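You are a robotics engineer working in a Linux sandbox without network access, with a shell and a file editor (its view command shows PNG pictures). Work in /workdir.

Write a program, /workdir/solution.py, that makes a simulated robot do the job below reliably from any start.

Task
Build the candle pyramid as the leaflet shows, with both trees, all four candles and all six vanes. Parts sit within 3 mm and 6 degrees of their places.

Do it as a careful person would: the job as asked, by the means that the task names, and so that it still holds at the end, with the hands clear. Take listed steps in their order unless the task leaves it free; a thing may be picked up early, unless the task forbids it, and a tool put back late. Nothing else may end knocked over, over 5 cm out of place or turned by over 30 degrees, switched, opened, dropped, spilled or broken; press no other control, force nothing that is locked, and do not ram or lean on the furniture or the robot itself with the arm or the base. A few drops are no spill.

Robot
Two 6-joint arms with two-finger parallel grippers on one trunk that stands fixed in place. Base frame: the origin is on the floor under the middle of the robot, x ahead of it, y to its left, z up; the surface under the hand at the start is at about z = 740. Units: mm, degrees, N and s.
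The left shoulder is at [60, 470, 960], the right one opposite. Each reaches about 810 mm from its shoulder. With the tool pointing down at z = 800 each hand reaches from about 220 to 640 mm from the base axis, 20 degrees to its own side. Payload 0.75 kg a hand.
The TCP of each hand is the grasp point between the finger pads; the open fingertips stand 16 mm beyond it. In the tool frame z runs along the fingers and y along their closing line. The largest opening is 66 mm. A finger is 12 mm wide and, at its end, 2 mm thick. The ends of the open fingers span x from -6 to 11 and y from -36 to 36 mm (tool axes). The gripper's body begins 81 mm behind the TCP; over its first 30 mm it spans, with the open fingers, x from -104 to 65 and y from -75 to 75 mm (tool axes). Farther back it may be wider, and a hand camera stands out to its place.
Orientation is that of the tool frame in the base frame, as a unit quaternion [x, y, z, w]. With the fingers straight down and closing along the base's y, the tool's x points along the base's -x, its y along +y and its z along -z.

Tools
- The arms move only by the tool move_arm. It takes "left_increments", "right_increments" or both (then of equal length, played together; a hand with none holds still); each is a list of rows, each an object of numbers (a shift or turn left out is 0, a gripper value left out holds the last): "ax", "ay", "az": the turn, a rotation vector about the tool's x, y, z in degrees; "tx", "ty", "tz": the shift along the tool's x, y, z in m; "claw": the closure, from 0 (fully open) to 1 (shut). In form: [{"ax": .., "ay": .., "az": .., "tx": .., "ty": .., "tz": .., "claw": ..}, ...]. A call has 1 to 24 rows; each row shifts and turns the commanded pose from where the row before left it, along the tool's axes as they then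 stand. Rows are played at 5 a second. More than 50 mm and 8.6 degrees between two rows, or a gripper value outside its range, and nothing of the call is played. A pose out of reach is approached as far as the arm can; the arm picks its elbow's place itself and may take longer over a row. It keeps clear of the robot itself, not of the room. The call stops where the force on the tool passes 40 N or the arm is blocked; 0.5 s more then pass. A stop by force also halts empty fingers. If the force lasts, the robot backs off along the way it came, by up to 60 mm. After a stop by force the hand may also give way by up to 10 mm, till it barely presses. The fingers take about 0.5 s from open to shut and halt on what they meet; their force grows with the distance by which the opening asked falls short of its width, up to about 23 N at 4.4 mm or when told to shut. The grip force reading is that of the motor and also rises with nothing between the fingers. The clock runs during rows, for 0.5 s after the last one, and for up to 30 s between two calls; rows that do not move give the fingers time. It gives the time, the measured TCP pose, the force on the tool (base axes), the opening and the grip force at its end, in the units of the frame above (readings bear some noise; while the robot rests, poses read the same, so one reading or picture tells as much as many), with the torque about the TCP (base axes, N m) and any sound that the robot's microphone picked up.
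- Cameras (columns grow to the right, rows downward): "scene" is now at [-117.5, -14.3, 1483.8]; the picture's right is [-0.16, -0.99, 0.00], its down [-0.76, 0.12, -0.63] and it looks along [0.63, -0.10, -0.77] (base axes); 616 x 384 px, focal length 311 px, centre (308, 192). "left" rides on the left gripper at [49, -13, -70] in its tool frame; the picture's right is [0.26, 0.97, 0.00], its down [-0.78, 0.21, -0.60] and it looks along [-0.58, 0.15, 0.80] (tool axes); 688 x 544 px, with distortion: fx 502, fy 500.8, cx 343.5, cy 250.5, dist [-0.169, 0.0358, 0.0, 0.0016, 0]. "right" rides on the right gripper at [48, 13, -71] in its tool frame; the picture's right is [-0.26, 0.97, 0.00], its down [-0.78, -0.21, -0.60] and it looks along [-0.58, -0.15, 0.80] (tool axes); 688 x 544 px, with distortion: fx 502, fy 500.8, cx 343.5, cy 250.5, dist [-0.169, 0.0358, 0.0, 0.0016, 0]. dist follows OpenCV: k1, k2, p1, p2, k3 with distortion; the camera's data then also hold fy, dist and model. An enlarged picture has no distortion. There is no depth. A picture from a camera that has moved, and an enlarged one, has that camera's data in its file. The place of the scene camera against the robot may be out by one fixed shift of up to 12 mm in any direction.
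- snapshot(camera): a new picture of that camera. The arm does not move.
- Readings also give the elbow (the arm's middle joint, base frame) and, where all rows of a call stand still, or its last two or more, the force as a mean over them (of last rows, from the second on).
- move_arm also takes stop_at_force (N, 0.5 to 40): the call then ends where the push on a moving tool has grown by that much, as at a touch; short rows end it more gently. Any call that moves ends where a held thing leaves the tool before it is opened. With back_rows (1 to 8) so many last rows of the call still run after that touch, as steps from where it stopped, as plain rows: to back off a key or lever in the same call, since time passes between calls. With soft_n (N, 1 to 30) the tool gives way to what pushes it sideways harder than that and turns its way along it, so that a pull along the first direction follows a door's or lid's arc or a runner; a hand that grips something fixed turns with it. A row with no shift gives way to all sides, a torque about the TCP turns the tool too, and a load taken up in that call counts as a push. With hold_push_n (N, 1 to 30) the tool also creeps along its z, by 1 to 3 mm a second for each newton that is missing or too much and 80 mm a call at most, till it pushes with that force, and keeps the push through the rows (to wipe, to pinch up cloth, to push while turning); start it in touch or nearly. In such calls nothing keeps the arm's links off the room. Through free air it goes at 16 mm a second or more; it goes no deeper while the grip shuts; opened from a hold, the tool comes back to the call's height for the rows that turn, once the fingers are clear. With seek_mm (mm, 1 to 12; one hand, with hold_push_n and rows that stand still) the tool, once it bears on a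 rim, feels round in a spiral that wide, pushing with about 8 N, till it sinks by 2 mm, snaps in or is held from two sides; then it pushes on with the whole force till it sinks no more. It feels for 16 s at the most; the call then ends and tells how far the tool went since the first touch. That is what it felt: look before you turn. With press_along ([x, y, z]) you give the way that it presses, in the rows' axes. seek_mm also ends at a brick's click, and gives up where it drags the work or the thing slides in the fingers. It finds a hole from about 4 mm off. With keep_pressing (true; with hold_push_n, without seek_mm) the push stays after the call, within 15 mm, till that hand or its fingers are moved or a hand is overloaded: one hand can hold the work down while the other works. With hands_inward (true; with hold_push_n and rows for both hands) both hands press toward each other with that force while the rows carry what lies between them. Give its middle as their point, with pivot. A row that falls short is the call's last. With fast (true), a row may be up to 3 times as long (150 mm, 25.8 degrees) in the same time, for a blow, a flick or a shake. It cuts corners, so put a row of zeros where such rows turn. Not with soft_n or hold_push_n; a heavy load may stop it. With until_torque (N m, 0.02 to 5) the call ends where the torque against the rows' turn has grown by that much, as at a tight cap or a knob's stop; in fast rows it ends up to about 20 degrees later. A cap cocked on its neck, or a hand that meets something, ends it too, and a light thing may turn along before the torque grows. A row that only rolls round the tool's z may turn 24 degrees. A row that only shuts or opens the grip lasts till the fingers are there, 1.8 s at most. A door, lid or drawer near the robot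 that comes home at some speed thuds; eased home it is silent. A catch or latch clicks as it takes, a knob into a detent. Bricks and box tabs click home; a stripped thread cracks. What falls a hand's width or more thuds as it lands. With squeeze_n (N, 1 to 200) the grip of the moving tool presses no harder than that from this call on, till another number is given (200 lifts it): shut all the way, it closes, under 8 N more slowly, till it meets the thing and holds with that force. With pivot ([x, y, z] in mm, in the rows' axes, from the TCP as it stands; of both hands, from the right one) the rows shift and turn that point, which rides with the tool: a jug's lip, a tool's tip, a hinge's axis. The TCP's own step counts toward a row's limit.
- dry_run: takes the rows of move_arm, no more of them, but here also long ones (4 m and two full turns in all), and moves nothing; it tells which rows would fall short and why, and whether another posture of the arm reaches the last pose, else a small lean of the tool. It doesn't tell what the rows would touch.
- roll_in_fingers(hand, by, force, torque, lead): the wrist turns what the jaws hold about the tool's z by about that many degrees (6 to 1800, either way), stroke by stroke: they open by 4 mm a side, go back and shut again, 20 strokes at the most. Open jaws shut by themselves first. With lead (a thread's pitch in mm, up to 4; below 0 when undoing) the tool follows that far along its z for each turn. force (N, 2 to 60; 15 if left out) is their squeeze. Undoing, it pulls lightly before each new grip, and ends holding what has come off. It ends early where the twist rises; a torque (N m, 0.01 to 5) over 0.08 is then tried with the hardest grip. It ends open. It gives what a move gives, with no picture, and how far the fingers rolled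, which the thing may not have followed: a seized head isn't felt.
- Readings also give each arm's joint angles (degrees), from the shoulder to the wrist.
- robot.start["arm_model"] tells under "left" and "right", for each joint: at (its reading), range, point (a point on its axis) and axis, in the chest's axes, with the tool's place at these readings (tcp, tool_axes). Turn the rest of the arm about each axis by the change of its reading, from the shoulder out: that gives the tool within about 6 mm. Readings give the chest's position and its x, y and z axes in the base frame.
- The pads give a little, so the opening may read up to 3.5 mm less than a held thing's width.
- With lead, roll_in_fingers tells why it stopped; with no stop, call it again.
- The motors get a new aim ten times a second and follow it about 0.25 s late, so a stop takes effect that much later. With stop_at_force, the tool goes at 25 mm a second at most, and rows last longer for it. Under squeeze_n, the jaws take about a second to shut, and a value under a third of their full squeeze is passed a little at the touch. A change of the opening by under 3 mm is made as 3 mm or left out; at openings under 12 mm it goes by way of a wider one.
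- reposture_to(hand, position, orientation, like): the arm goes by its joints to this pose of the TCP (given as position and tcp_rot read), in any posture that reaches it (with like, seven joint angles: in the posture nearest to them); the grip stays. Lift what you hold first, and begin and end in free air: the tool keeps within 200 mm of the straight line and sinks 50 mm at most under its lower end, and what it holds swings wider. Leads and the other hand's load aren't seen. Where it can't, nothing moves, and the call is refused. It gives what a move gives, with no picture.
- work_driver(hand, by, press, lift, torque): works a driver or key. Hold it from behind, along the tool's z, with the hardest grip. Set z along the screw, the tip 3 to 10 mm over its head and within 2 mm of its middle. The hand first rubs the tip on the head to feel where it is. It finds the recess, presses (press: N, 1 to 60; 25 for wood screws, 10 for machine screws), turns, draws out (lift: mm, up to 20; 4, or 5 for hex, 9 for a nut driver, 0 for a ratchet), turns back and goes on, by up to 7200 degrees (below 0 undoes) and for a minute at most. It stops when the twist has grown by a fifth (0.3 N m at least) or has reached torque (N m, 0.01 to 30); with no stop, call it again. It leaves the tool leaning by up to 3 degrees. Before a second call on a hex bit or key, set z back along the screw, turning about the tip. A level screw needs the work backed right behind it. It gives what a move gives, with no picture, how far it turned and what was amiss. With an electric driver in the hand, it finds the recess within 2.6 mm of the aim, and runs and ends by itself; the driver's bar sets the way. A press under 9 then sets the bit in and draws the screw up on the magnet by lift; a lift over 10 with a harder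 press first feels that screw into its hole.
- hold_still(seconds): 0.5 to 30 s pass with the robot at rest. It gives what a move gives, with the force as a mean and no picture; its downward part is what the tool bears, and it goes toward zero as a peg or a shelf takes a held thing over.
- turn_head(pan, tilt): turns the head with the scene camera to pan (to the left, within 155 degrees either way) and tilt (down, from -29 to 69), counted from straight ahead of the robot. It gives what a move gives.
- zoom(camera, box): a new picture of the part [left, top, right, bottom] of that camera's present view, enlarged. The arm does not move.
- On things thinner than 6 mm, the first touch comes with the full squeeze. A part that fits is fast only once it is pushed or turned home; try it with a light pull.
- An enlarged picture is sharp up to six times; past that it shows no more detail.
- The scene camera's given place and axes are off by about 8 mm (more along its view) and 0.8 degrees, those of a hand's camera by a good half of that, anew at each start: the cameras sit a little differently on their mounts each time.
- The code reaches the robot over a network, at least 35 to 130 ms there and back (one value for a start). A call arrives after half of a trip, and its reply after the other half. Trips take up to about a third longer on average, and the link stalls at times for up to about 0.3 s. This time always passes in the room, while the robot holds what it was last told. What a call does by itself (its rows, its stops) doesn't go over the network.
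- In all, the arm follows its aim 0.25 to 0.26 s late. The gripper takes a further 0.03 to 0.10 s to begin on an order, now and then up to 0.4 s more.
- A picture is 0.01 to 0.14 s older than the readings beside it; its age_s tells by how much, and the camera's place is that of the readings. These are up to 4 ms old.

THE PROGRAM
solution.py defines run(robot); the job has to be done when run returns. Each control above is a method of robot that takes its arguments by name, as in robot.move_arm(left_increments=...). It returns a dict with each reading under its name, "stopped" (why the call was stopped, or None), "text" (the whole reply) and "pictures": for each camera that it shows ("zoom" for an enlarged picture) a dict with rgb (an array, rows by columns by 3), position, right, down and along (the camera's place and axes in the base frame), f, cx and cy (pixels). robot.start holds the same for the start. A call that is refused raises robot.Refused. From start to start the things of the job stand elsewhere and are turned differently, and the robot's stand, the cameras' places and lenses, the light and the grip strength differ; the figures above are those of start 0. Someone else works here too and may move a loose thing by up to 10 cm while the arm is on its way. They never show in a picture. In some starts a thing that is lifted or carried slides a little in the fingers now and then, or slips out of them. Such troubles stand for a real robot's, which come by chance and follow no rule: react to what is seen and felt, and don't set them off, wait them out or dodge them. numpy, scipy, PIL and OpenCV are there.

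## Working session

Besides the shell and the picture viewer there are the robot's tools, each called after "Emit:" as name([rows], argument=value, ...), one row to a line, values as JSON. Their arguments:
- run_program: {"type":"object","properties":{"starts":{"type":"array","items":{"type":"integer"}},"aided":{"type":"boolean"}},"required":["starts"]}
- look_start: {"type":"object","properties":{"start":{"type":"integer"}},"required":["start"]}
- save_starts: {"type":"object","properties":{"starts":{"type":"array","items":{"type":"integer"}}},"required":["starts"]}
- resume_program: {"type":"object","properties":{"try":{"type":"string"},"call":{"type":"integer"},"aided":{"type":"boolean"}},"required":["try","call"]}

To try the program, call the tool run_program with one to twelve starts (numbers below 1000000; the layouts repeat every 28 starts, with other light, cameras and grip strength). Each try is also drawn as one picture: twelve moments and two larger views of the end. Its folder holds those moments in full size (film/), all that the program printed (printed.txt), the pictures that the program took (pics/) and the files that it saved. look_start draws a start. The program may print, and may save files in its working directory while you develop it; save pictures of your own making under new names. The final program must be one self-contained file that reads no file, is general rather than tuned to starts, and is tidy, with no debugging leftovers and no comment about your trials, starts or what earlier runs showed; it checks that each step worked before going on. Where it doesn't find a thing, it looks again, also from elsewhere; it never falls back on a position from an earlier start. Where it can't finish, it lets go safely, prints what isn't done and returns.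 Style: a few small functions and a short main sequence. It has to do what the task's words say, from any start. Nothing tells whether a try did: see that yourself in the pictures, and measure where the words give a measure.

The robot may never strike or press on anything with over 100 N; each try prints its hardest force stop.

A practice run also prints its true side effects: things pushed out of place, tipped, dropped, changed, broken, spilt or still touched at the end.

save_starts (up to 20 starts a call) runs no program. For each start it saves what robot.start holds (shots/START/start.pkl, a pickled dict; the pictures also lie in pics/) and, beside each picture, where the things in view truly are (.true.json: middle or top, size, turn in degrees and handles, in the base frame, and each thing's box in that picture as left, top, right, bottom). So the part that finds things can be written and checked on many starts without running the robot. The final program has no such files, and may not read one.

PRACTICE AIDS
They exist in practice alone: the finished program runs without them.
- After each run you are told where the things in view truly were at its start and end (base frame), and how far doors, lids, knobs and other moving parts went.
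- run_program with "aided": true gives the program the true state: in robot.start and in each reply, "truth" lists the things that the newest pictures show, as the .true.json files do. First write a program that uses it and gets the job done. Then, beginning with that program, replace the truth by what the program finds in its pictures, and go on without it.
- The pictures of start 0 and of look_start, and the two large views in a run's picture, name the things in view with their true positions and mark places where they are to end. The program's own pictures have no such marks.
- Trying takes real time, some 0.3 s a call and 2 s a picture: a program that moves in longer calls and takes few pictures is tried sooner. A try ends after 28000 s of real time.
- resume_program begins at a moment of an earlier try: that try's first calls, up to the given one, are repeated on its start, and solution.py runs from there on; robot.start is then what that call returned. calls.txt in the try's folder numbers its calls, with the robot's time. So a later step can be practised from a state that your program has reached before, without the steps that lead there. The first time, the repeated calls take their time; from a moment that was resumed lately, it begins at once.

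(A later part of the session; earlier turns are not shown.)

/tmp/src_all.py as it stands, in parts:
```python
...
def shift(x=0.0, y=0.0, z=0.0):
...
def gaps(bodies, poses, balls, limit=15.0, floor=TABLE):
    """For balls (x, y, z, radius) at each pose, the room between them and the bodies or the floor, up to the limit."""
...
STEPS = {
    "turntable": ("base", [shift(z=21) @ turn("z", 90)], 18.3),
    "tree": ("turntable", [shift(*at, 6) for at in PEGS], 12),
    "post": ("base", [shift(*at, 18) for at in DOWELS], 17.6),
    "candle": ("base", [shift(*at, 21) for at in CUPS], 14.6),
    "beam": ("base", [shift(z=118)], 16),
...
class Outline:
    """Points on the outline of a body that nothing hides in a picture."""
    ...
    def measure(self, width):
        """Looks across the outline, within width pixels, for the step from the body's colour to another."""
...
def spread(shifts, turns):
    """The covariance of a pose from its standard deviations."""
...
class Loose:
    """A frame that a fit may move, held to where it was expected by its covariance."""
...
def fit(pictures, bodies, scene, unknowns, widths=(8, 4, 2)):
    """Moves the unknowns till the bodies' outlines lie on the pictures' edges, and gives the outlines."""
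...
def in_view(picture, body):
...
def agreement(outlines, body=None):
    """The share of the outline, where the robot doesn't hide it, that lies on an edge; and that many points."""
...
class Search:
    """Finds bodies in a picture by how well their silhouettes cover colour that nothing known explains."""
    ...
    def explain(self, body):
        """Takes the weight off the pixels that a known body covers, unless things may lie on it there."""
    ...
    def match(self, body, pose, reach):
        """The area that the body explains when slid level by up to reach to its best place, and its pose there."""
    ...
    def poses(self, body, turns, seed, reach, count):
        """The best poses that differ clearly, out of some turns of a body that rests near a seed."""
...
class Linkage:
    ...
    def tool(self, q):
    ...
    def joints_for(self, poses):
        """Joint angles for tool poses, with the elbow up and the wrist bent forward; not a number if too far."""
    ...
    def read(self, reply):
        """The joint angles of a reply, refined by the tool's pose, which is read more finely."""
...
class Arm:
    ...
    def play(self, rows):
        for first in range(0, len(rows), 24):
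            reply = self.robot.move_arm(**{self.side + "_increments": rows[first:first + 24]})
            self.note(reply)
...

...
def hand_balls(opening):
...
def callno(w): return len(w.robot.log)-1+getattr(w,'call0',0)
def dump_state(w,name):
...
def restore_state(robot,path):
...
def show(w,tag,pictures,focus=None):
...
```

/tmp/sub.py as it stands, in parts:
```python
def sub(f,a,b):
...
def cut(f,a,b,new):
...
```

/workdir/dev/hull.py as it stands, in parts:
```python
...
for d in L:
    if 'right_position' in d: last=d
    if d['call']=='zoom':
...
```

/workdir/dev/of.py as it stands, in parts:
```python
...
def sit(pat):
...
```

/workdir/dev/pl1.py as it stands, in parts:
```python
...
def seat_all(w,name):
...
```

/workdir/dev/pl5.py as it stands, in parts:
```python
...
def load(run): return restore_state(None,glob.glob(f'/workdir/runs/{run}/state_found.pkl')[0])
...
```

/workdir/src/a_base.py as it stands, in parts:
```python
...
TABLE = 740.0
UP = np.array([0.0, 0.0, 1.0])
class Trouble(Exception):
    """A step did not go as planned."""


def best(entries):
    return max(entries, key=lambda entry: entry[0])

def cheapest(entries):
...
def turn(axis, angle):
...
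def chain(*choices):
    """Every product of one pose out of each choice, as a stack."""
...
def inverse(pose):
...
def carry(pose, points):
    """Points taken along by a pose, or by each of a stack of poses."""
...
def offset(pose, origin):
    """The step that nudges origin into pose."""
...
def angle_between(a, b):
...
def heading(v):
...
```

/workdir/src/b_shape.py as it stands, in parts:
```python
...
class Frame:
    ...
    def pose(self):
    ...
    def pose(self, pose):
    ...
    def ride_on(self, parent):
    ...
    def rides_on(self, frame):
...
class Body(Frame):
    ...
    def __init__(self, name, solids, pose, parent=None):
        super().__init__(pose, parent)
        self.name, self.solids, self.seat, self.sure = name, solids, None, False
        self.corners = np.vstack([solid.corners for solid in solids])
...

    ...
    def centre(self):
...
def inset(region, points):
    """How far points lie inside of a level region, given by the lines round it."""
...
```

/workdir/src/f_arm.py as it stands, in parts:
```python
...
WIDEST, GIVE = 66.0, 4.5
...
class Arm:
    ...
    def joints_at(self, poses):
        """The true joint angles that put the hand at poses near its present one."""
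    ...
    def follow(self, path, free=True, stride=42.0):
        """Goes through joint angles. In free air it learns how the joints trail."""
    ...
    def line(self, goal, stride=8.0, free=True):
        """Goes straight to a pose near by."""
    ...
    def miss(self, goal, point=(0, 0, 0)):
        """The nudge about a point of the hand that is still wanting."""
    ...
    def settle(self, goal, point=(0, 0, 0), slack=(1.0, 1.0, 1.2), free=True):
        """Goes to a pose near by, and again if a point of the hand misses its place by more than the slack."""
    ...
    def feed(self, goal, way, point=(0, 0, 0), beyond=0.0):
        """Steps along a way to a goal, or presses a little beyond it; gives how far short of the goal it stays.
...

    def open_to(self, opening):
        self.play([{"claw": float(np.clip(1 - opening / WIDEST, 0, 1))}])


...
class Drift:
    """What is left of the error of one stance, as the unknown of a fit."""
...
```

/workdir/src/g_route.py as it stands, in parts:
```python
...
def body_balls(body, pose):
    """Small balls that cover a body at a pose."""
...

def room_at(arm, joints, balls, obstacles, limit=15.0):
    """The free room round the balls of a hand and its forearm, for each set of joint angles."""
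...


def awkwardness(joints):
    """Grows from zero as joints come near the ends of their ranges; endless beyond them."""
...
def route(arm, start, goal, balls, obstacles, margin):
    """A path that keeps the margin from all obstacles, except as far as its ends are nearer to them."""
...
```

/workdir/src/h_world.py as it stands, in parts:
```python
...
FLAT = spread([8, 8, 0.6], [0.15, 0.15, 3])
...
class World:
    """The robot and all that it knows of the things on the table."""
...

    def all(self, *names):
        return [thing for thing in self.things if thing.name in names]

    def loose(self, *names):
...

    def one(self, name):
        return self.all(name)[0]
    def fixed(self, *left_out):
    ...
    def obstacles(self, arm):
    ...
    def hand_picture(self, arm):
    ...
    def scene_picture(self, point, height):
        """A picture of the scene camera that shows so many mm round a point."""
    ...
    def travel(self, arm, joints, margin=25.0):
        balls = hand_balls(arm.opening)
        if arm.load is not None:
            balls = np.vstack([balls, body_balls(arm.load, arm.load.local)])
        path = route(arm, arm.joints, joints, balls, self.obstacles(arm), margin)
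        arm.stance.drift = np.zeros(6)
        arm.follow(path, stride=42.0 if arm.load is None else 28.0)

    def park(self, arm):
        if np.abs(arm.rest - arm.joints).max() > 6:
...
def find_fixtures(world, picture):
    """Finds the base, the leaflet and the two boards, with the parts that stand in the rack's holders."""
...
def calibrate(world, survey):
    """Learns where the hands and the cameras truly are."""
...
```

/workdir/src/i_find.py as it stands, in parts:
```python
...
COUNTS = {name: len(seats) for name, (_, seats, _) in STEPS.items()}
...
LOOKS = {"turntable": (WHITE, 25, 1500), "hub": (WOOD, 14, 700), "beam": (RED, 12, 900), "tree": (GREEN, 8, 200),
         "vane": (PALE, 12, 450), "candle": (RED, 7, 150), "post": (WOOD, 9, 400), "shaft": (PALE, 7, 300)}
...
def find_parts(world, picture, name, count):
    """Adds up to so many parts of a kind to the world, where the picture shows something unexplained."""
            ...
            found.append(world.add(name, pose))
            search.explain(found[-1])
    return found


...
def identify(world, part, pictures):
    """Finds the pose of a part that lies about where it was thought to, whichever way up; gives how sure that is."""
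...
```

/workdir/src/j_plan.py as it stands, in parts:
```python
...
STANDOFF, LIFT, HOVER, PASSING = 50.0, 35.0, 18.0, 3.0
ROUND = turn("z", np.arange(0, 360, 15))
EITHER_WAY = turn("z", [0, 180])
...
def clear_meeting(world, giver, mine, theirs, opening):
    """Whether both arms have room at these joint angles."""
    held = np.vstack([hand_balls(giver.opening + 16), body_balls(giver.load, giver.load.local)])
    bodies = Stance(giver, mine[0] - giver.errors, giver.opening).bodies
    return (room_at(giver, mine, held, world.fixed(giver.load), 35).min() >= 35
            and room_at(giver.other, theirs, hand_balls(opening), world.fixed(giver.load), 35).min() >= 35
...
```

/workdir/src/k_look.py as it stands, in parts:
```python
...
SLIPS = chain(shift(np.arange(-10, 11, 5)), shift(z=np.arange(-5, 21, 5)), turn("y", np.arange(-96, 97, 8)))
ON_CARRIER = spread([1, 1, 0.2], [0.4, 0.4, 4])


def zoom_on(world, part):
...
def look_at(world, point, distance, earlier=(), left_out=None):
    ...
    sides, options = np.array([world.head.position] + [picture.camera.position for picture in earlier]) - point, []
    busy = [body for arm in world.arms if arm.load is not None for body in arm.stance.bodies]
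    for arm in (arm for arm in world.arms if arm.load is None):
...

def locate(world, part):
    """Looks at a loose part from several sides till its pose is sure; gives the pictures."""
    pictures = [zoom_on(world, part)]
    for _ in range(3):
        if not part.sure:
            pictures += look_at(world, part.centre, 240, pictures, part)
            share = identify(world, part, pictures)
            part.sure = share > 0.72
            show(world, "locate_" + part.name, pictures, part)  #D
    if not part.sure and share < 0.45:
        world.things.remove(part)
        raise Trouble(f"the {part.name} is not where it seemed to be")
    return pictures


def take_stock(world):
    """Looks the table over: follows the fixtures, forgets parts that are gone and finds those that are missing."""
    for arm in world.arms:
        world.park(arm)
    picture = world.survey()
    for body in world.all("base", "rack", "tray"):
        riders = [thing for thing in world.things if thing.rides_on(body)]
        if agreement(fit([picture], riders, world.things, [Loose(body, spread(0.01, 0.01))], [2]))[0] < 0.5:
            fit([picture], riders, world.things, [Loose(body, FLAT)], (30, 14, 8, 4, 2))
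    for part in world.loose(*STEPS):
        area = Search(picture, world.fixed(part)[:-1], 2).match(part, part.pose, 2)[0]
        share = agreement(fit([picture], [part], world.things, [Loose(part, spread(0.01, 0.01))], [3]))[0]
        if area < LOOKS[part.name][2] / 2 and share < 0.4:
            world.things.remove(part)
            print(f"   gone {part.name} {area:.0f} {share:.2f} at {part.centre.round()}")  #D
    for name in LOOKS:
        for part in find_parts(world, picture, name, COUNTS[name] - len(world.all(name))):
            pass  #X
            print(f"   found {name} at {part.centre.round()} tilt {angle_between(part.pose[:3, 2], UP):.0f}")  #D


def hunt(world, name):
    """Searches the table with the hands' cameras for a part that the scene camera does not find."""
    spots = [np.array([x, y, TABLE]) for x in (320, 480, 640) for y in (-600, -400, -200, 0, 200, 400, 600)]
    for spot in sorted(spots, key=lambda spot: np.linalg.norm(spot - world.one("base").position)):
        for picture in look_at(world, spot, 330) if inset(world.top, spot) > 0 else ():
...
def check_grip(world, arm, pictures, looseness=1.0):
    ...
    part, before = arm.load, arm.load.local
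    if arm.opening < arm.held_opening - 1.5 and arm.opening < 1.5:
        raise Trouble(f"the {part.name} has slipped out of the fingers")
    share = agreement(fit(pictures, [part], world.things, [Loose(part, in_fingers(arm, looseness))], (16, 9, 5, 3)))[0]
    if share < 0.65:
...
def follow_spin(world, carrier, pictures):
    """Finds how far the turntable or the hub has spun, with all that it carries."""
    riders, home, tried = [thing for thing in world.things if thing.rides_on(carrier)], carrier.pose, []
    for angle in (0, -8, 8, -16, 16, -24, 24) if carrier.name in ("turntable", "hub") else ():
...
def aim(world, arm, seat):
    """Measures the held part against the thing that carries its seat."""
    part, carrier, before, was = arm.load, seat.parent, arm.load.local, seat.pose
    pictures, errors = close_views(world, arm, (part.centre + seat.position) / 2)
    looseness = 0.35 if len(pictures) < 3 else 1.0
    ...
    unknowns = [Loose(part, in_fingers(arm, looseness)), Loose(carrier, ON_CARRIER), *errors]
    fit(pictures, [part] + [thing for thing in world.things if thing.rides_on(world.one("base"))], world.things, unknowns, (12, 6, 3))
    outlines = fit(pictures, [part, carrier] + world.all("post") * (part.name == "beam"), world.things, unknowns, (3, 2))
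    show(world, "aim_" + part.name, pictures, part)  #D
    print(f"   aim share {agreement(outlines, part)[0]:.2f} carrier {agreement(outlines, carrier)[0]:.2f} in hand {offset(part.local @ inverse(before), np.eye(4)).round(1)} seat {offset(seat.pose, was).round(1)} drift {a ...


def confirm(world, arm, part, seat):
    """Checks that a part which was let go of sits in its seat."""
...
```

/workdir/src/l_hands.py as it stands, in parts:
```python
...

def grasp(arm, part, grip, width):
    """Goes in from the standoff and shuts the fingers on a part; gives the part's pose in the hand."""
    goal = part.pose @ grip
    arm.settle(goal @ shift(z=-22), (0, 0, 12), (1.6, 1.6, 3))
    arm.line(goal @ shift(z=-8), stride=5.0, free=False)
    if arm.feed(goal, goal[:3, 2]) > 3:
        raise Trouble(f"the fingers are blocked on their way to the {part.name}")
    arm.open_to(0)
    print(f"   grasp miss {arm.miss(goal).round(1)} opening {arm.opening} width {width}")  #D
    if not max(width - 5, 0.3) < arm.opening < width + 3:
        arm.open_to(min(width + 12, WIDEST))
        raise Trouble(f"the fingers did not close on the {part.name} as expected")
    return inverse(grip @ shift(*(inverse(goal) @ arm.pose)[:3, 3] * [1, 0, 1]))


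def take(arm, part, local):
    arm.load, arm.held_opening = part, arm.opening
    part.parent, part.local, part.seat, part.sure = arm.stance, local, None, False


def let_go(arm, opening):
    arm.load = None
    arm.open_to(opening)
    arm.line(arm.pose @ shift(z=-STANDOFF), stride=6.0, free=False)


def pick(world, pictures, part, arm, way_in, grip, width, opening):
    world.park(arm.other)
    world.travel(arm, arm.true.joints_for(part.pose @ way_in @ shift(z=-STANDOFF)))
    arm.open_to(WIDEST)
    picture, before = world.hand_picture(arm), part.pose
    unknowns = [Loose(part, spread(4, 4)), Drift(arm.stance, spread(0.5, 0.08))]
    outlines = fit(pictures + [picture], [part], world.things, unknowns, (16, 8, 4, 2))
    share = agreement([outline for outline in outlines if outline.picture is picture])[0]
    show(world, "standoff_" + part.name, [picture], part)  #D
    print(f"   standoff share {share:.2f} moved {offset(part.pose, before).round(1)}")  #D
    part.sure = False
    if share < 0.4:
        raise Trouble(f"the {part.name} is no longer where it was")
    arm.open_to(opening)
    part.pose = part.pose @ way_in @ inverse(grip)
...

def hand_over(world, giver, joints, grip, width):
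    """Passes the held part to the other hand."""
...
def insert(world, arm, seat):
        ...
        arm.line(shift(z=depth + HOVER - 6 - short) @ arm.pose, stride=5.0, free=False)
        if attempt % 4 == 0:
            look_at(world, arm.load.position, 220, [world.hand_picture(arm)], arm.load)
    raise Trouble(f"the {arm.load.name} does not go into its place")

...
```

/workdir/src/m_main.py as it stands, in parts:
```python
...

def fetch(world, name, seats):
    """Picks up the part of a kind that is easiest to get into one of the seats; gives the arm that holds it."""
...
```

Emit:
resume_program(try="025_start0", call=452)

```text
start 0: the program ran to its end; ended at 883 s after 10 calls; force stops 0; side effects: none; picture: runs/028_start0/film.png
truly, at the start (base frame, mm): pyramid base middle [495.0, -122.0, 760.0], turned -89.0 degrees; slim candle middle [375.0, -328.0, 783.0], turned -93.0 degrees; slim candle middle [371.0, -394.0, 783.0], turned -93.0 degrees; slim candle middle [368.0, -460.0, 783.0], turned -93.0 degrees; slim candle middle [364.0, -526.0, 783.0], turned -93.0 degrees; turntable middle [520.0, -340.0, 771.0], turned 6.0 degrees; little fir tree middle [303.0, -178.0, 772.0], turned 135.0 degrees; little fir tree middle [293.0, -443.0, 772.0], turned -58.0 degrees; turned post middle [538.0, -462.0, 806.0], turned -93.0 degrees; turned post middle [536.0, -510.0, 806.0], turned -93.0 degrees; cross beam middle [669.0, -483.0, 759.0], turned 57.0 degrees; centre shaft middle [533.0, -558.0, 810.0], turned -93.0 degrees; fan hub middle [443.0, -556.0, 773.0], turned 35.0 degrees; fan vane middle [429.0, 410.0, 752.0], turned 110.0 degrees; fan vane middle [340.0, 248.0, 753.0], turned 1.0 degrees; fan vane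 middle [403.0, 95.0, 756.0], turned -151.0 degrees
truly, at the end (base frame, mm): pyramid base middle [495.0, -121.0, 760.0], turned -89.0 degrees; slim candle middle [424.0, -52.0, 796.0], turned 121.0 degrees; slim candle middle [426.0, -193.0, 796.0], turned 122.0 degrees; slim candle middle [567.0, -191.0, 796.0], turned 92.0 degrees; slim candle middle [565.0, -50.0, 796.0], turned -61.0 degrees; turntable middle [496.0, -121.0, 784.0], turned 90.0 degrees; little fir tree middle [462.0, -122.0, 800.0], turned 77.0 degrees; little fir tree middle [530.0, -121.0, 800.0], turned -147.0 degrees; turned post middle [494.0, -47.0, 816.0], turned 91.0 degrees; turned post middle [496.0, -196.0, 816.0], turned 91.0 degrees; cross beam middle [738.0, -471.0, 746.0], turned 63.0 degrees; centre shaft middle [532.0, -558.0, 810.0], turned -93.0 degrees; fan hub middle [442.0, -556.0, 773.0], turned 35.0 degrees; fan vane middle [429.0, 410.0, 752.0], turned 110.0 degrees; fan vane middle [340.0, 248.0, 753.0], turned 1.0 degrees; fan vane middle [403.0, 95.0, 756.0], turned -151.0 degrees
beam call 1 cpu 1
   identify beam share 1.00 merit 900/608 at [ 669.8 -482.1  758.9] tilt 34
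  pick beam cost 9.2 right at [-82.   1.  12.] lean 54 width 25.6 open 39.707552890402454 skew 15
   standoff share 0.00 moved [ 0.  -0.1  0.  -0.5 -0.7  0. ]
Traceback (most recent call last):
  File "solution.py", line 1997, in run
    try: fn(r)
         ~~^^^
  File "solution.py", line 2040, in run
    print(name, 'call',len(robot.log),'cpu',round(_tm.process_time())); install(w,name); dump_state(w,name+str(COUNTS[name]-len(free_seats(w,name))))
                                                                        ~~~~~~~^^^^^^^^
  File "solution.py", line 1955, in install
    arm = next((arm for arm in world.arms if arm.load is not None), None) or fetch(world, name, seats)
                                                                             ~~~~~^^^^^^^^^^^^^^^^^^^^
  File "solution.py", line 1948, in fetch
    pick(world, pictures, *plan)
    ~~~~^^^^^^^^^^^^^^^^^^^^^^^^
  File "solution.py", line 1864, in pick
    raise Trouble(f"the {part.name} is no longer where it was")
sol.Trouble: the beam is no longer where it was
calls 11 cpu 6
```

```bash
cd /workdir/dev && python ovs.py 028 '*locate' '*standoff'; tail -12 ../runs/028_start0/calls.txt; python - <<'EOF'
from of import *
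L=pickle.load(open('/workdir/runs/028_start0/log.pkl','rb'))
for e in L:
    if e['call']=='move_arm': print(e['time'],e['right_position'],e['right_contact_force'],len(e['args'].get('right_increments',[])),e['text'][-200:].replace('\n',' | ')[-120:], [k for k in e if 'sound' in k])
EOF
```

```text
2 (1956, 480)
451 853.5 s zoom
452 853.6 s snapshot
453 856.5 s zoom
454 861.9 s move_arm
455 864.1 s move_arm
456 868.5 s move_arm
457 869.2 s move_arm
458 869.3 s snapshot
459 877.3 s move_arm
460 882.3 s move_arm
461 883.0 s move_arm
462 883.1 s snapshot
861.9 [553.6, -74.5, 849.8] [12.7, 8.7, -4.0] 0 ition: [0.0, 0.0, 960.1] | chest axes: [[1.0, 0.0, 0.0], [0.0, 1.0, 0.0], [0.0, 0.0, 1.0]] | head pan, tilt: [0.0, 50.0] []
864.1 [553.6, -74.6, 850.3] [12.3, 7.2, -3.6] 0 ition: [0.0, 0.0, 960.1] | chest axes: [[1.0, 0.0, 0.0], [0.0, 1.0, 0.0], [0.0, 0.0, 1.0]] | head pan, tilt: [0.0, 50.0] []
868.5 [651.1, -566.3, 881.1] [4.3, -0.2, -4.4] 19 ition: [0.0, 0.0, 960.1] | chest axes: [[1.0, 0.0, 0.0], [0.0, 1.0, 0.0], [0.0, 0.0, 1.0]] | head pan, tilt: [0.0, 50.0] []
869.2 [651.2, -566.3, 881.3] [2.6, -0.1, -4.9] 1 ition: [0.0, 0.0, 960.1] | chest axes: [[1.0, 0.0, 0.0], [0.0, 1.0, 0.0], [0.0, 0.0, 1.0]] | head pan, tilt: [0.0, 50.0] []
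877.3 [621.9, -577.3, 855.5] [-18.1, 5.8, 0.8] 24 ition: [0.0, 0.0, 960.1] | chest axes: [[1.0, 0.0, 0.0], [0.0, 1.0, 0.0], [0.0, 0.0, 1.0]] | head pan, tilt: [0.0, 50.0] []
882.3 [604.5, -584.8, 790.1] [-12.4, 6.4, 4.4] 22 ition: [0.0, 0.0, 960.1] | chest axes: [[1.0, 0.0, 0.0], [0.0, 1.0, 0.0], [0.0, 0.0, 1.0]] | head pan, tilt: [0.0, 50.0] []
883.0 [604.5, -584.9, 790.1] [-12.6, 6.1, 3.0] 1 ition: [0.0, 0.0, 960.1] | chest axes: [[1.0, 0.0, 0.0], [0.0, 1.0, 0.0], [0.0, 0.0, 1.0]] | head pan, tilt: [0.0, 50.0] []
```

View /workdir/pics/a.png

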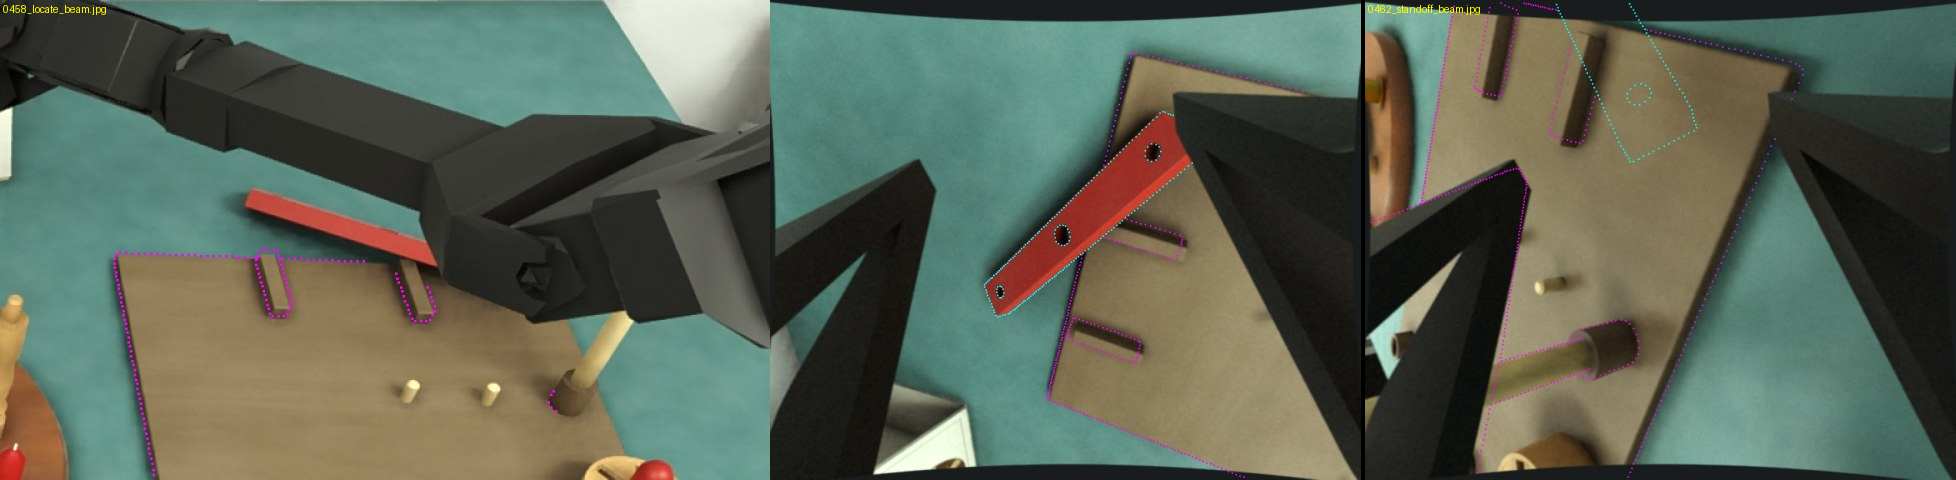

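```bash
cd /workdir/dev && python - <<'EOF'
from of import *
w,p,b=sit('028*/ov/0458'); a=w.arms[1]
L=pickle.load(open('/workdir/runs/028_start0/log.pkl','rb'))
P=a.nominal.tool(a.command); out=[]
for e in L[-4:-2]:
    for r in e['args']['right_increments']:
        S=shift(*[1000*r.get(k,0) for k in('tx','ty','tz')]); S[:3,:3]=Rotation.from_rotvec([r.get(k,0) for k in('ax','ay','az')],degrees=True).as_matrix(); P=P@S
        out.append((P[2,3].round(),gaps([b],P,hand_balls(66),200,-np.inf).round()))
print([(int(z),int(g)) for z,g in out])
EOF
ls ../runs/028_start0/film
```

```text
[(923, 128), (951, 154), (945, 146), (939, 138), (933, 131), (928, 125), (922, 119), (917, 114), (912, 109), (907, 105), (902, 101), (898, 98), (893, 96), (889, 93), (885, 92), (881, 90), (877, 89), (874, 88), (871, 87), (867, 83), (864, 79), (862, 74), (859, 70), (857, 67), (854, 64), (852, 61), (850, 59), (848, 58), (847, 56), (845, 56), (844, 55), (843, 56), (842, 56), (841, 57), (840, 58), (840, 60), (839, 61), (839, 63), (839, 66), (839, 68), (814, 47), (800, 37), (793, 32), (789, 30), (789, 30), (789, 30)]
00_254s.png
01_284s.png
02_320s.png
03_360s.png
04_415s.png
05_461s.png
06_488s.png
07_564s.png
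08_646s.png
09_721s.png
10_802s.png
11_883s.png
```

View /workdir/runs/028_start0/film.png

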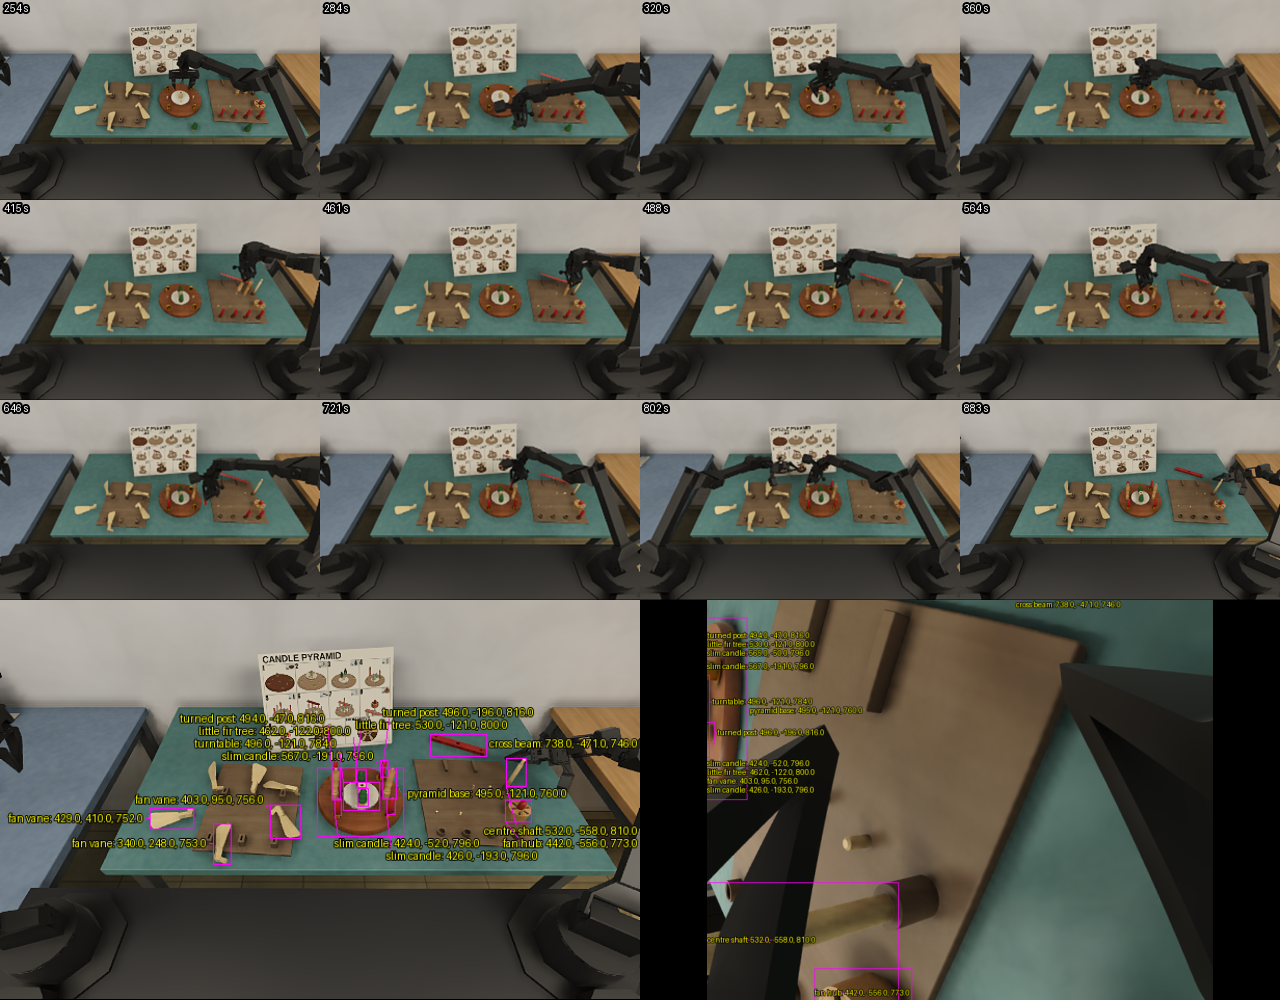

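```bash
cd /workdir/dev && python - <<'EOF'
from sub import *
sub('b_shape.py','self.name, self.solids, self.seat, self.sure = name, solids, None, False','self.name, self.solids, self.seat, self.sure, self.views = name, solids, None, False, []')
# ---- plans
s=open('/workdir/src/j_plan.py').read()
s+='''

def hook_plan(world, part):
    """The cheapest way to draw a part nearer with shut fingertips set behind it: its cost, the arm, its pose, the pull."""
    arm = min(world.arms, key=lambda arm: np.linalg.norm(part.centre - arm.true.shoulder[:3, 3]))
    outward = shift(*part.centre[:2], TABLE) @ turn("z", heading(part.centre - arm.true.shoulder[:3, 3]))
    span, plans = np.arange(-part.radius - 20, part.radius + 25, 5), []
    tips = chain(outward, shift(*np.meshgrid(span, span, np.arange(3, 28, 3))))
    tips = tips[gaps([part], tips, np.zeros((1, 4))) > 2.5]
    for aside in (-7, 7):
        tips = tips[gaps([part], tips, np.array([(-x, aside, 5, 0) for x in (10, 15, 20)])) < 0]
    for length in (25, 40, 55):
        free = tips[gaps(world.fixed(part), tips, np.array([(-x, 0, 0, 0) for x in range(0, length + 31, 5)])) > 1.5]
        hands = chain(free, turn("z", [-35, 0, 35]), turn("y", 180 - np.array([15, 30, 42])), EITHER_WAY @ shift(-3.5, 0, -16))
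        pull = -length * outward[:3, 0]
        joints = arm.true.joints_for(shift(*np.array([LIFT * UP, 0 * UP, pull / 2, pull, pull + LIFT * UP]).T)[:, None] @ hands)
        cost = awkwardness(joints).max(0) + (hands[:, :3, 3] @ outward[:3, 0] + hands[:, 2, 3] * 4 - 2 * length) / 30
        for k in np.argsort(cost)[:min(300, np.isfinite(cost).sum())]:
            room = min(room_at(arm, joints[:, k], hand_balls(0), world.fixed(part)).min(), gaps([part], hands[k], hand_balls(0)))
            plans.append((cost[k] + crowding(room, 0.8), arm, hands[k], pull))
    return cheapest(plans)


def aside_plan(world, arm):
    """The cheapest way to lay the held part on a free piece of the table: its cost, the hand's pose, the opening."""
    part, spots = arm.load, chain(shift(*np.meshgrid(range(260, 661, 40), range(-640, 641, 40), TABLE + 20)))
    spots = spots[(inset(world.top, spots[:, :3, 3]) > part.radius + 25)]
    room = gaps(world.fixed(part), spots, np.zeros((1, 4)), part.radius + 40, -np.inf)
    spots = spots[np.argsort(np.abs(np.linalg.norm((spots - arm.true.shoulder)[:, :2, 3], axis=1) - 430) / 4 - room)[:6]]
    turns = chain(ROUND[::2], turn("y", [0, 90, 180, 270]), turn("z", np.arange(0, 360, 30)), shift(*-part.middle))
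    heights = -carry(turns, part.corners)[..., 2].min(1)
    hands = chain(spots, shift(z=heights - 20) @ turns, inverse(part.local))
    toppling = np.resize(heights / 15 * (turns[:, 2, 2] < 0.9), len(hands))
    cost, openings = station(arm, hands, arm.opening + 1.5, LIFT, world.fixed(part), toppling)
    return cost.min(), hands[cost.argmin()], openings[cost.argmin()]
'''
open('/workdir/src/j_plan.py','w').write(s)
# ---- looking
cut('k_look.py','def locate(','def hunt(','''def locate(world, part):
    """Looks at a loose part from several sides till its pose is sure, and forgets it if it isn't there."""
    part.views = [zoom_on(world, part)]
    for _ in range(3):
        part.views += look_at(world, part.centre, 240, part.views, part)
        share = identify(world, part, part.views)
        show(world, "locate_" + part.name, part.views, part)  #D
        part.sure = share > 0.72
        if part.sure or share < 0.25:
            break
    if share < 0.45:
        world.forget(part)


def share_shown(world, pictures, bodies):
    """How much of some bodies' outlines the pictures show right where they are thought to be, and that many points."""
    outlines = [Outline(picture, body, world.things) for picture in pictures for body in bodies if in_view(picture, body)]
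    for outline in outlines:
        outline.measure(3)
    return agreement(outlines)


def follow_fixture(world, picture, body):
    """Finds the base or a board again if it was moved, with all that it carries."""
    riders = world.riders(body)
    if share_shown(world, [picture], riders)[0] < 0.4:
        search = Search(picture, world.fixed(*riders)[:-1], 3, world.top)
        tried = [(share_shown(world, [picture], riders)[1] * 1.3, body.pose)]
        for _, body.pose in search.poses(body, body.pose @ turn("z", np.arange(-40, 41, 4)), body.position, 150, 3):
            tried.append((agreement(fit([picture], riders, world.things, [Loose(body, FLAT)], (14, 8, 4, 2)))[1], body.pose))
        print(f"   fixture {body.name} {[round(t[0]) for t in tried]} moved {offset(best(tried)[1], tried[0][1]).round(1)}")  #D
        body.pose = best(tried)[1]


def take_stock(world):
    """Looks the table over: follows the fixtures, forgets parts that are gone and finds those that are missing."""
    for arm in world.arms:
        world.park(arm)
    picture = world.survey()
    for body in world.all("base", "rack", "tray"):
        follow_fixture(world, picture, body)
    for part in world.loose(*STEPS):
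        area = Search(picture, world.fixed(part)[:-1], 2).match(part, part.pose, 2)[0]
        share = share_shown(world, [picture], [part])[0]
        print(f"   stock {part.name} area {area:.0f} share {share:.2f} at {part.centre.round()}") if share < 0.4 and part.sure else 0  #D
        part.sure &= share > 0.2
        if area < LOOKS[part.name][2] / 2 and share < 0.4:
            world.forget(part)
            print(f"   gone {part.name} {area:.0f} {share:.2f} at {part.centre.round()}")  #D
    for name in LOOKS:
        find_parts(world, picture, name, COUNTS[name] - len(world.all(name)))
    show(world, "stock", [picture])  #D


''')
sub('i_find.py','''            search.explain(found[-1])
''','''            search.explain(found[-1])
            print(f"   found {name} area {area:.0f} at {found[-1].centre.round()} tilt {angle_between(pose[:3, 2], UP):.0f}")  #D
''')
sub('h_world.py','''    def all(self, *names):''','''    def forget(self, part):
        self.things = [thing for thing in self.things if not thing.rides_on(part)]

    def riders(self, body):
        return [thing for thing in self.things if thing.rides_on(body)]

    def all(self, *names):''')
sub('h_world.py','''        arm.follow(path, stride=42.0 if arm.load is None else 28.0)
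''','''        arm.follow(path, stride=42.0 if arm.load is None else 28.0)
        arm.check_load()
''')
sub('f_arm.py','''    def open_to(self, opening):''','''    def has_lost_load(self):
        return self.load is not None and self.opening < min(self.held_opening - 1.0, 1.5)

    def check_load(self):
        if self.has_lost_load():
            raise Trouble(f"the {self.load.name} has slipped out of the fingers")

    def open_to(self, opening):''')
sub('k_look.py','''    if arm.opening < arm.held_opening - 1.5 and arm.opening < 1.5:
        raise Trouble(f"the {part.name} has slipped out of the fingers")
''','''    arm.check_load()
''')
sub('k_look.py','riders, home, tried = [thing for thing in world.things if thing.rides_on(carrier)], carrier.pose, []','riders, home, tried = world.riders(carrier), carrier.pose, []')
sub('k_look.py','''    fit(pictures, [part] + [thing for thing in world.things if thing.rides_on(world.one("base"))], world.things, unknowns, (12, 6, 3))
''','''    pyramid = world.riders(world.one("base"))
    share = agreement([o for o in fit(pictures, [part] + pyramid, world.things, unknowns, (12, 6, 3)) if o.body is not part])[0]
    if share < 0.3:
        raise Trouble("the pyramid is not where it was")
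''')
sub('k_look.py','''print(f"   aim share {agreement(outlines, part)[0]:.2f} carrier''','''print(f"   aim all {share:.2f} share {agreement(outlines, part)[0]:.2f} carrier''')
sub('k_look.py','''    part, carrier, before, was = arm.load, seat.parent, arm.load.local, seat.pose
''','''    part, carrier = arm.load, seat.parent
    before, was = arm.load.local, seat.pose  #D
''')
cut('k_look.py','def confirm(',None,'''def sits(part, seat):
    """Whether a part is in a seat, one way round or another; if so it is noted as seated."""
    spin = min(Grips(part.name).symmetries, key=lambda spin: np.abs(part.pose @ spin - seat.pose)[:3, :3].sum())
    off = offset(part.pose @ spin, seat.pose)
    if np.linalg.norm(off[:3]) < 2.6 and np.linalg.norm(off[3:5]) < 5.5 and (abs(off[5]) < 9 or part.name in ("turntable", "hub")):
        part.ride_on(seat.parent)
        part.seat = seat
    else:
        part.ride_on(None)
        part.seat, part.sure = None, False
    return part.seat is seat


def confirm(world, arm, part, seat):
    """Checks that a part which was let go of sits in its seat."""
    part.parent, part.local = seat.parent, seat.local
    pictures, errors = close_views(world, arm, part.centre)
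    follow_spin(world, seat.parent, pictures)
    follow_spin(world, part, pictures)
    unknowns = [Loose(part, IN_SEAT), Loose(seat.parent, ON_CARRIER), *errors]
    share = agreement(fit(pictures, world.riders(world.one("base")), world.things, unknowns, (14, 7, 3, 2)), part)[0]
    show(world, "seated_" + part.name, pictures, part)  #D
    print(f"   after release share {share:.2f} off seat {offset(part.pose, seat.pose).round(1)}")  #D
    if share < 0.5 or not sits(part, seat):
        part.ride_on(None)
        raise Trouble(f"the {part.name} does not seem to sit in its place")


def inspect(world):
    """Looks at the pyramid from several sides; gives whether all parts are still in their seats."""
    base, pictures = world.one("base"), []
    for _ in range(3):
        pictures += look_at(world, base.position + 90 * UP, 330, pictures)
    errors = [Drift(picture.camera.parent, spread(0.8, 0.12)) for picture in pictures]
    pictures.append(world.scene_picture(base.position + 90 * UP, 380))
    for name in ("turntable", "hub"):
        follow_spin(world, world.one(name), pictures)
    fit(pictures, world.riders(base), world.things, [*errors, Loose(pictures[-1].camera, spread(0.01, 0.08))], (8, 4, 2))
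    for part in world.all(*STEPS):
        share, hits = agreement(fit(pictures, [part], world.things, [Loose(part, IN_SEAT)], (6, 3, 2)))
        print(f"   inspect {part.name} share {share:.2f} hits {hits} off {offset(part.pose, part.seat.pose).round(1)}")  #D
        if share < 0.3 or not sits(part, part.seat):
            part.seat, part.sure = None, False
    show(world, "inspect", pictures)  #D
    return not world.loose(*STEPS)
''')
sub('k_look.py','''ON_CARRIER = spread([1, 1, 0.2], [0.4, 0.4, 4])
''','''ON_CARRIER = spread([1, 1, 0.2], [0.4, 0.4, 4])
IN_SEAT = spread([1.5, 1.5, 3], [2, 2, 4])
''')
# ---- hands
cut('l_hands.py','def grasp(','def hand_over(','''def grasp(arm, part, grip, width):
    """Goes in from the standoff and shuts the fingers on a part; gives the part's pose in the hand."""
    goal, opening = part.pose @ grip, arm.opening
    arm.settle(goal @ shift(z=-22), (0, 0, 12), (1.6, 1.6, 3))
    arm.line(goal @ shift(z=-8), stride=5.0, free=False)
    blocked = arm.feed(goal, goal[:3, 2]) > 3
    if not blocked:
        arm.open_to(0)
    print(f"   grasp miss {arm.miss(goal).round(1)} opening {arm.opening} width {width}")  #D
    if blocked or not max(width - 5, 0.3) < arm.opening < width + 3:
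        let_go(arm, opening)
        raise Trouble(f"the fingers did not close on the {part.name} as expected")
    return inverse(grip @ shift(*(inverse(goal) @ arm.pose)[:3, 3] * [1, 0, 1]))


def take(arm, part, local):
    arm.load, arm.held_opening = part, arm.opening
    part.parent, part.local, part.seat, part.sure, part.views = arm.stance, local, None, False, []


def let_go(arm, opening):
    arm.load = None
    arm.open_to(opening)
    arm.line(arm.pose @ shift(z=-STANDOFF), stride=6.0, free=False)


def pick(world, part, arm, way_in, grip, width, opening):
    """Looks at a part once more from just before it, takes it and lifts it."""
    world.park(arm.other)
    pictures = part.views or [zoom_on(world, part)]
    world.travel(arm, arm.true.joints_for(part.pose @ way_in @ shift(z=-STANDOFF)))
    arm.open_to(WIDEST)
    picture, part.sure = world.hand_picture(arm), False
    before = part.pose  #D
    unknowns = [Loose(part, spread(4, 4)), Drift(arm.stance, spread(0.5, 0.08))]
    outlines = fit(pictures + [picture], [part], world.things, unknowns, (16, 8, 4, 2))
    share = agreement([outline for outline in outlines if outline.picture is picture])[0]
    show(world, "standoff_" + part.name, [picture], part)  #D
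    print(f"   standoff share {share:.2f} moved {offset(part.pose, before).round(1)}")  #D
    if share < 0.4:
        raise Trouble(f"the {part.name} is no longer where it was")
    arm.open_to(opening)
    part.pose = part.pose @ way_in @ inverse(grip)
    take(arm, part, grasp(arm, part, grip, width))
    arm.line(shift(z=LIFT) @ arm.pose, stride=4.0, free=False)
    check_grip(world, arm, close_views(world, arm, part.centre)[0])


def draw_nearer(world, part):
    """Hooks the shut fingers behind a part that no grip reaches, and slides it toward the robot."""
    cost, *plan = hook_plan(world, part)
    if cost == np.inf:
        raise Trouble(f"no hand can take the {part.name} where it lies")
    arm, hand, pull = plan
    print(f"  hook {arm.side} at {hand[:3, 3].round()} lean {angle_between(hand[:3, 2], -UP):.0f} pull {pull.round()}")  #D
    world.park(arm.other)
    arm.open_to(0)
    world.travel(arm, arm.true.joints_for(shift(z=LIFT) @ hand))
    arm.settle(shift(z=9) @ hand, (0, 0, 16))
    arm.feed(hand, -UP, (0, 0, 16))
    show(world, "hook", [world.hand_picture(arm), zoom_on(world, part)], part)  #D
    arm.line(shift(*pull) @ hand, stride=3.0, free=False)
    show(world, "hooked", [world.hand_picture(arm), zoom_on(world, part)], part)  #D
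    arm.line(shift(z=LIFT) @ arm.pose, stride=5.0, free=False)
    part.pose, part.sure = shift(*pull / 3) @ part.pose, False


def set_aside(world, arm):
    """Lays the held part on the table, feeling for it, so that it can be taken anew."""
    part, (cost, hand, opening) = arm.load, aside_plan(world, arm)
    if cost == np.inf:
        raise Trouble(f"there is no room to lay the {part.name} down")
    world.park(arm.other)
    world.travel(arm, arm.true.joints_for(shift(z=LIFT) @ hand))
    arm.feed(hand, -UP, beyond=2.0)
    part.ride_on(None)
    let_go(arm, opening)


''')
sub('l_hands.py','''        if attempt % 4 == 0:
            look_at(world, arm.load.position, 220, [world.hand_picture(arm)], arm.load)
''','''        if attempt % 4 == 0:
            watch(world, arm, arm.load.position)
''')
sub('k_look.py','''def locate(world, part):''','''def watch(world, arm, point):
    """Brings the free hand's camera to bear on a point of the part that the other hand holds."""
    look_at(world, point, 220, [world.hand_picture(arm)], arm.load)


def locate(world, part):''')
# ---- main
cut('m_main.py','def fetch(',None,'''def review(world, name):
    """Makes sure of the loose parts of a kind, searching for one if none is known; notes those that sit in a seat."""
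    if not world.loose(name):
        take_stock(world)
    if not world.loose(name):
        hunt(world, name)
    for part in world.loose(name):
        if not part.sure:
            locate(world, part)
    for part in world.loose(name):
        for seat in free_seats(world, name):
            if np.linalg.norm(part.centre - carry(seat.pose, part.middle)) < 3:
                sits(part, seat)


def fetch(world, name):
    """Picks up the part of a kind that is easiest to get into a seat, or else draws one nearer."""
    parts = [part for part in world.loose(name) if part.sure] or world.loose(name)
    cost, part, *plan = pick_plan(world, parts, free_seats(world, name))
    print(f"  pick {name} cost {cost:.1f} {plan[0].side} at {plan[2][:3, 3].round()} lean {angle_between((part.pose @ plan[1])[:3, 2], -UP):.0f} width {plan[3]} open {plan[4]:.0f} skew {angle_between(plan[1][:3, 1], plan[2][:3, 1]):.0f}")  #D
    if cost < np.inf:
        pick(world, part, *plan)
    else:
        draw_nearer(world, part)


def deliver(world, arm):
    """Gets the held part into a free seat, passing it between the hands where its grip does not suit."""
    name = arm.load.name
    seats = free_seats(world, name)
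    for passes in (1, 0, None):
        direct = place_plan(world, arm, seats)
        if direct[0] < PASSING or passes is None:
            break
        cost, *plan = pass_plan(world, arm, next(itertools.islice(onward_costs(world, arm.load, seats), passes, None)), direct[0])
        print(f"  pass cost {cost:.1f} direct {direct[0]:.1f}", plan and (plan[1][:3, 3].round(), arm.true.tool(plan[0])[:3, 3].round()))  #D
        if cost == np.inf:
            break
        hand_over(world, arm, *plan)
        arm = arm.other
    print(f"  place cost {direct[0]:.1f} {arm.side} open {direct[3]:.0f}")  #D
    if direct[0] == np.inf:
        raise Trouble(f"the {name} cannot be set in as it is held")
    place(world, arm, *direct[1:])


def advance(world, name):
    """Takes the next step toward seating one more part of a kind."""
    if not world.holders():
        review(world, name)
        if world.loose(name):
            fetch(world, name)
    for arm in world.holders():
        deliver(world, arm)


def recover(world, regrip):
    """Gets the hands clear after a setback, makes sure of what they hold, and looks the table over."""
    for arm in world.arms:
        if arm.has_lost_load():
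            world.forget(arm.load)
            arm.load = None
        world.back_off(arm)
    for arm in world.holders():
        if regrip:
            set_aside(world, arm)
        else:
            world.park(arm)
            watch(world, arm, arm.load.centre)
            check_grip(world, arm, close_views(world, arm, arm.load.centre)[0])
    take_stock(world)


def complete(world, name):
    """Fills all seats for a kind of part, as long as there is progress."""
    tries, setbacks, shaken = 0, 0, False
    while free_seats(world, name):
        missing, tries = len(free_seats(world, name)), tries + 1
        print(name, "try", tries, "call", callno(world), "cpu", round(_tm.process_time()))  #D
        if tries > 12:
            raise Trouble(f"a {name} could not be set in")
        try:
            if shaken:
                recover(world, regrip=setbacks > 1)
            shaken = False
            advance(world, name)
        except SETBACKS as trouble:
            print("Setback:", trouble)
            _tb.print_exc(file=_sys.stdout) if not isinstance(trouble, Trouble) else 0  #D
            setbacks, shaken = setbacks + 1 if world.holders() else 0, True
        if len(free_seats(world, name)) < missing:
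            tries = setbacks = 0
            dump_state(world, name + str(COUNTS[name] - missing + 1))  #D


def prepare(world):
    """Finds the fixtures and calibrates the arms and cameras against them."""
    for _ in range(3):
        world.things = []
        try:
            survey = world.survey()
            find_fixtures(world, survey)
            share = calibrate(world, survey)
            print("calibrated", share)  #D
            if share > 0.6:
                return
        except SETBACKS as trouble:
            print("Setback:", trouble)
    raise Trouble("the base and the boards could not be made out")


def build(world):
    for _ in range(3):
        for name in STEPS:
            if free_seats(world, name):
                take_stock(world)
                complete(world, name)
        if inspect(world):
            return
    raise Trouble("some parts do not stay in their places")


def withdraw(world):
    """Lays down what is still held and takes the hands out of the way."""
    for arm in world.arms:
        try:
            world.back_off(arm)
            if arm.load is not None and not arm.has_lost_load():
                set_aside(world, arm)
            world.park(arm)
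        except SETBACKS as trouble:
            print("Setback:", trouble)


def run(robot):
    world = World(robot)
    try:
        prepare(world)
        dump_state(world, "calibrated")  #D
        build(world)
        print("The pyramid is built.")
    except SETBACKS as trouble:
        seated = [part.name for part in world.things if part.seat is not None]
        print(f"Not finished: {trouble}. Still to be set in:",
              ", ".join(f"{count - seated.count(name)} x {name}" for name, count in COUNTS.items() if seated.count(name) < count))
    withdraw(world)
''')
sub('a_base.py','''    """A step did not go as planned."""
''','''    """A step did not go as planned."""


SETBACKS = Trouble, ValueError, IndexError
''')
sub('h_world.py','''    def one(self, name):''','''    def holders(self):
        return [arm for arm in self.arms if arm.load is not None]

    def one(self, name):''')
sub('k_look.py','busy = [body for arm in world.arms if arm.load is not None for body in arm.stance.bodies]','busy = [body for arm in world.holders() for body in arm.stance.bodies]')
sub('h_world.py','''        balls = hand_balls(arm.opening)
        if arm.load is not None:
            balls = np.vstack([balls, body_balls(arm.load, arm.load.local)])
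        path = route(arm, arm.joints, joints, balls, self.obstacles(arm), margin)
''','''        path = route(arm, arm.joints, joints, burden(arm), self.obstacles(arm), margin)
''')
sub('g_route.py','''def room_at(''','''def burden(arm, wider=0.0):
    """Balls that cover a hand and what it holds."""
    load = [] if arm.load is None else [body_balls(arm.load, arm.load.local)]
    return np.vstack([hand_balls(arm.opening + wider), *load])


def room_at(''')
sub('j_plan.py','''    held = np.vstack([hand_balls(giver.opening + 16), body_balls(giver.load, giver.load.local)])
''','')
sub('j_plan.py','room_at(giver, mine, held, ','room_at(giver, mine, burden(giver, 16), ')
sub('h_world.py','''    def park(self, arm):''','''    def back_off(self, arm):
        """Draws a hand that is close to something straight up or back, whichever gives it more room."""
        steps = np.linspace(0, 45, 6)
        ways = np.stack([shift(z=steps) @ arm.pose, arm.pose @ shift(z=-steps)])
        rooms = gaps(self.obstacles(arm), ways, burden(arm)) - 100 * np.isnan(arm.joints_at(ways)).any(-1)
        if rooms[0, 0] < 12:
            arm.line(ways[np.argmax(rooms.sum(1) + [20 * (arm.load is not None), 0]), -1], stride=5.0, free=False)

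    def park(self, arm):''')
EOF
cat > t_seq.py <<'EOF'
import os, glob
def run(robot):
    cfg=eval(open('/workdir/dev/cfg.txt').read())
    w=restore_state(robot,glob.glob(f"/workdir/runs/{cfg['state'][0]}*/state_{cfg['state'][1]}.pkl")[0])
    for t in w.things: t.__dict__.setdefault('views',[])
    try:
        for name in STEPS:
            if free_seats(w,name): take_stock(w); complete(w,name)
            if name==cfg.get('until'): return
        print(inspect(w))
    finally: dump_state(w,'last')
EOF
cat > pl7.py <<'EOF'
from pl5 import *
for run in ['027_start18','027_start23']:
    w=load(run); b=w.one('beam')
    for n in ('turntable','tree','post','candle'): seat_all(w,n)
    t=time.time(); c,a,H,p=hook_plan(w,b); print(run,c,a.side,carry(inverse(b.pose)@H,(3.5,0,16)).round(1),H[:3,2].round(2),p.round(),time.time()-t)
    for n in ('beam','vane','candle','hub','turntable'):
        p=w.all(n)[0]; g=Grips(n); a.load=p; p.parent=a.stance; p.local=inverse(g.poses[len(g.poses)//2]); a.opening=g.widths[len(g.poses)//2]
        t=time.time(); c,H,o=aside_plan(w,a); P=H@p.local; print('  aside',n,round(c,1),P[:3,3].round(),angle_between(P[:3,2],UP).round(),o,round(time.time()-t,1)); p.parent=None; p.local=shift(0,0,0)
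EOF
python pl7.py
```

```text
027_start18 inf right [-75.3 -17.9   4.2] [ 0.67  0.03 -0.74] [-25.  -1.  -0.] 0.8724653720855713
  aside beam 6.5 [ 466. -640.  824.] 90.0 43.1 0.1
  aside vane 0.0 [ 538. -665.  760.] 0.0 29.3 0.0
  aside candle 0.0 [ 420. -640.  740.] 0.0 31.3 0.0
  aside hub 1.9 [ 434. -640.  769.] 90.0 42.5 0.0
  aside turntable 0.0 [ 460. -640.  740.] 0.0 39.5 0.0
027_start23 125.28473725411013 right [-75.4 -32.1   6. ] [ 0.67 -0.03 -0.74] [-55.   3.  -0.] 1.2665624618530273
  aside beam 6.5 [ 463. -195.  824.] 90.0 43.1 0.5
  aside vane 0.0 [ 491. -600.  760.] 0.0 29.3 0.0
  aside candle 0.0 [ 580. -600.  740.] 0.0 31.3 0.0
  aside hub 1.9 [ 434. -600.  769.] 90.0 42.5 0.1
  aside turntable 0.0 [ 420. -600.  740.] 0.0 39.5 0.0
```

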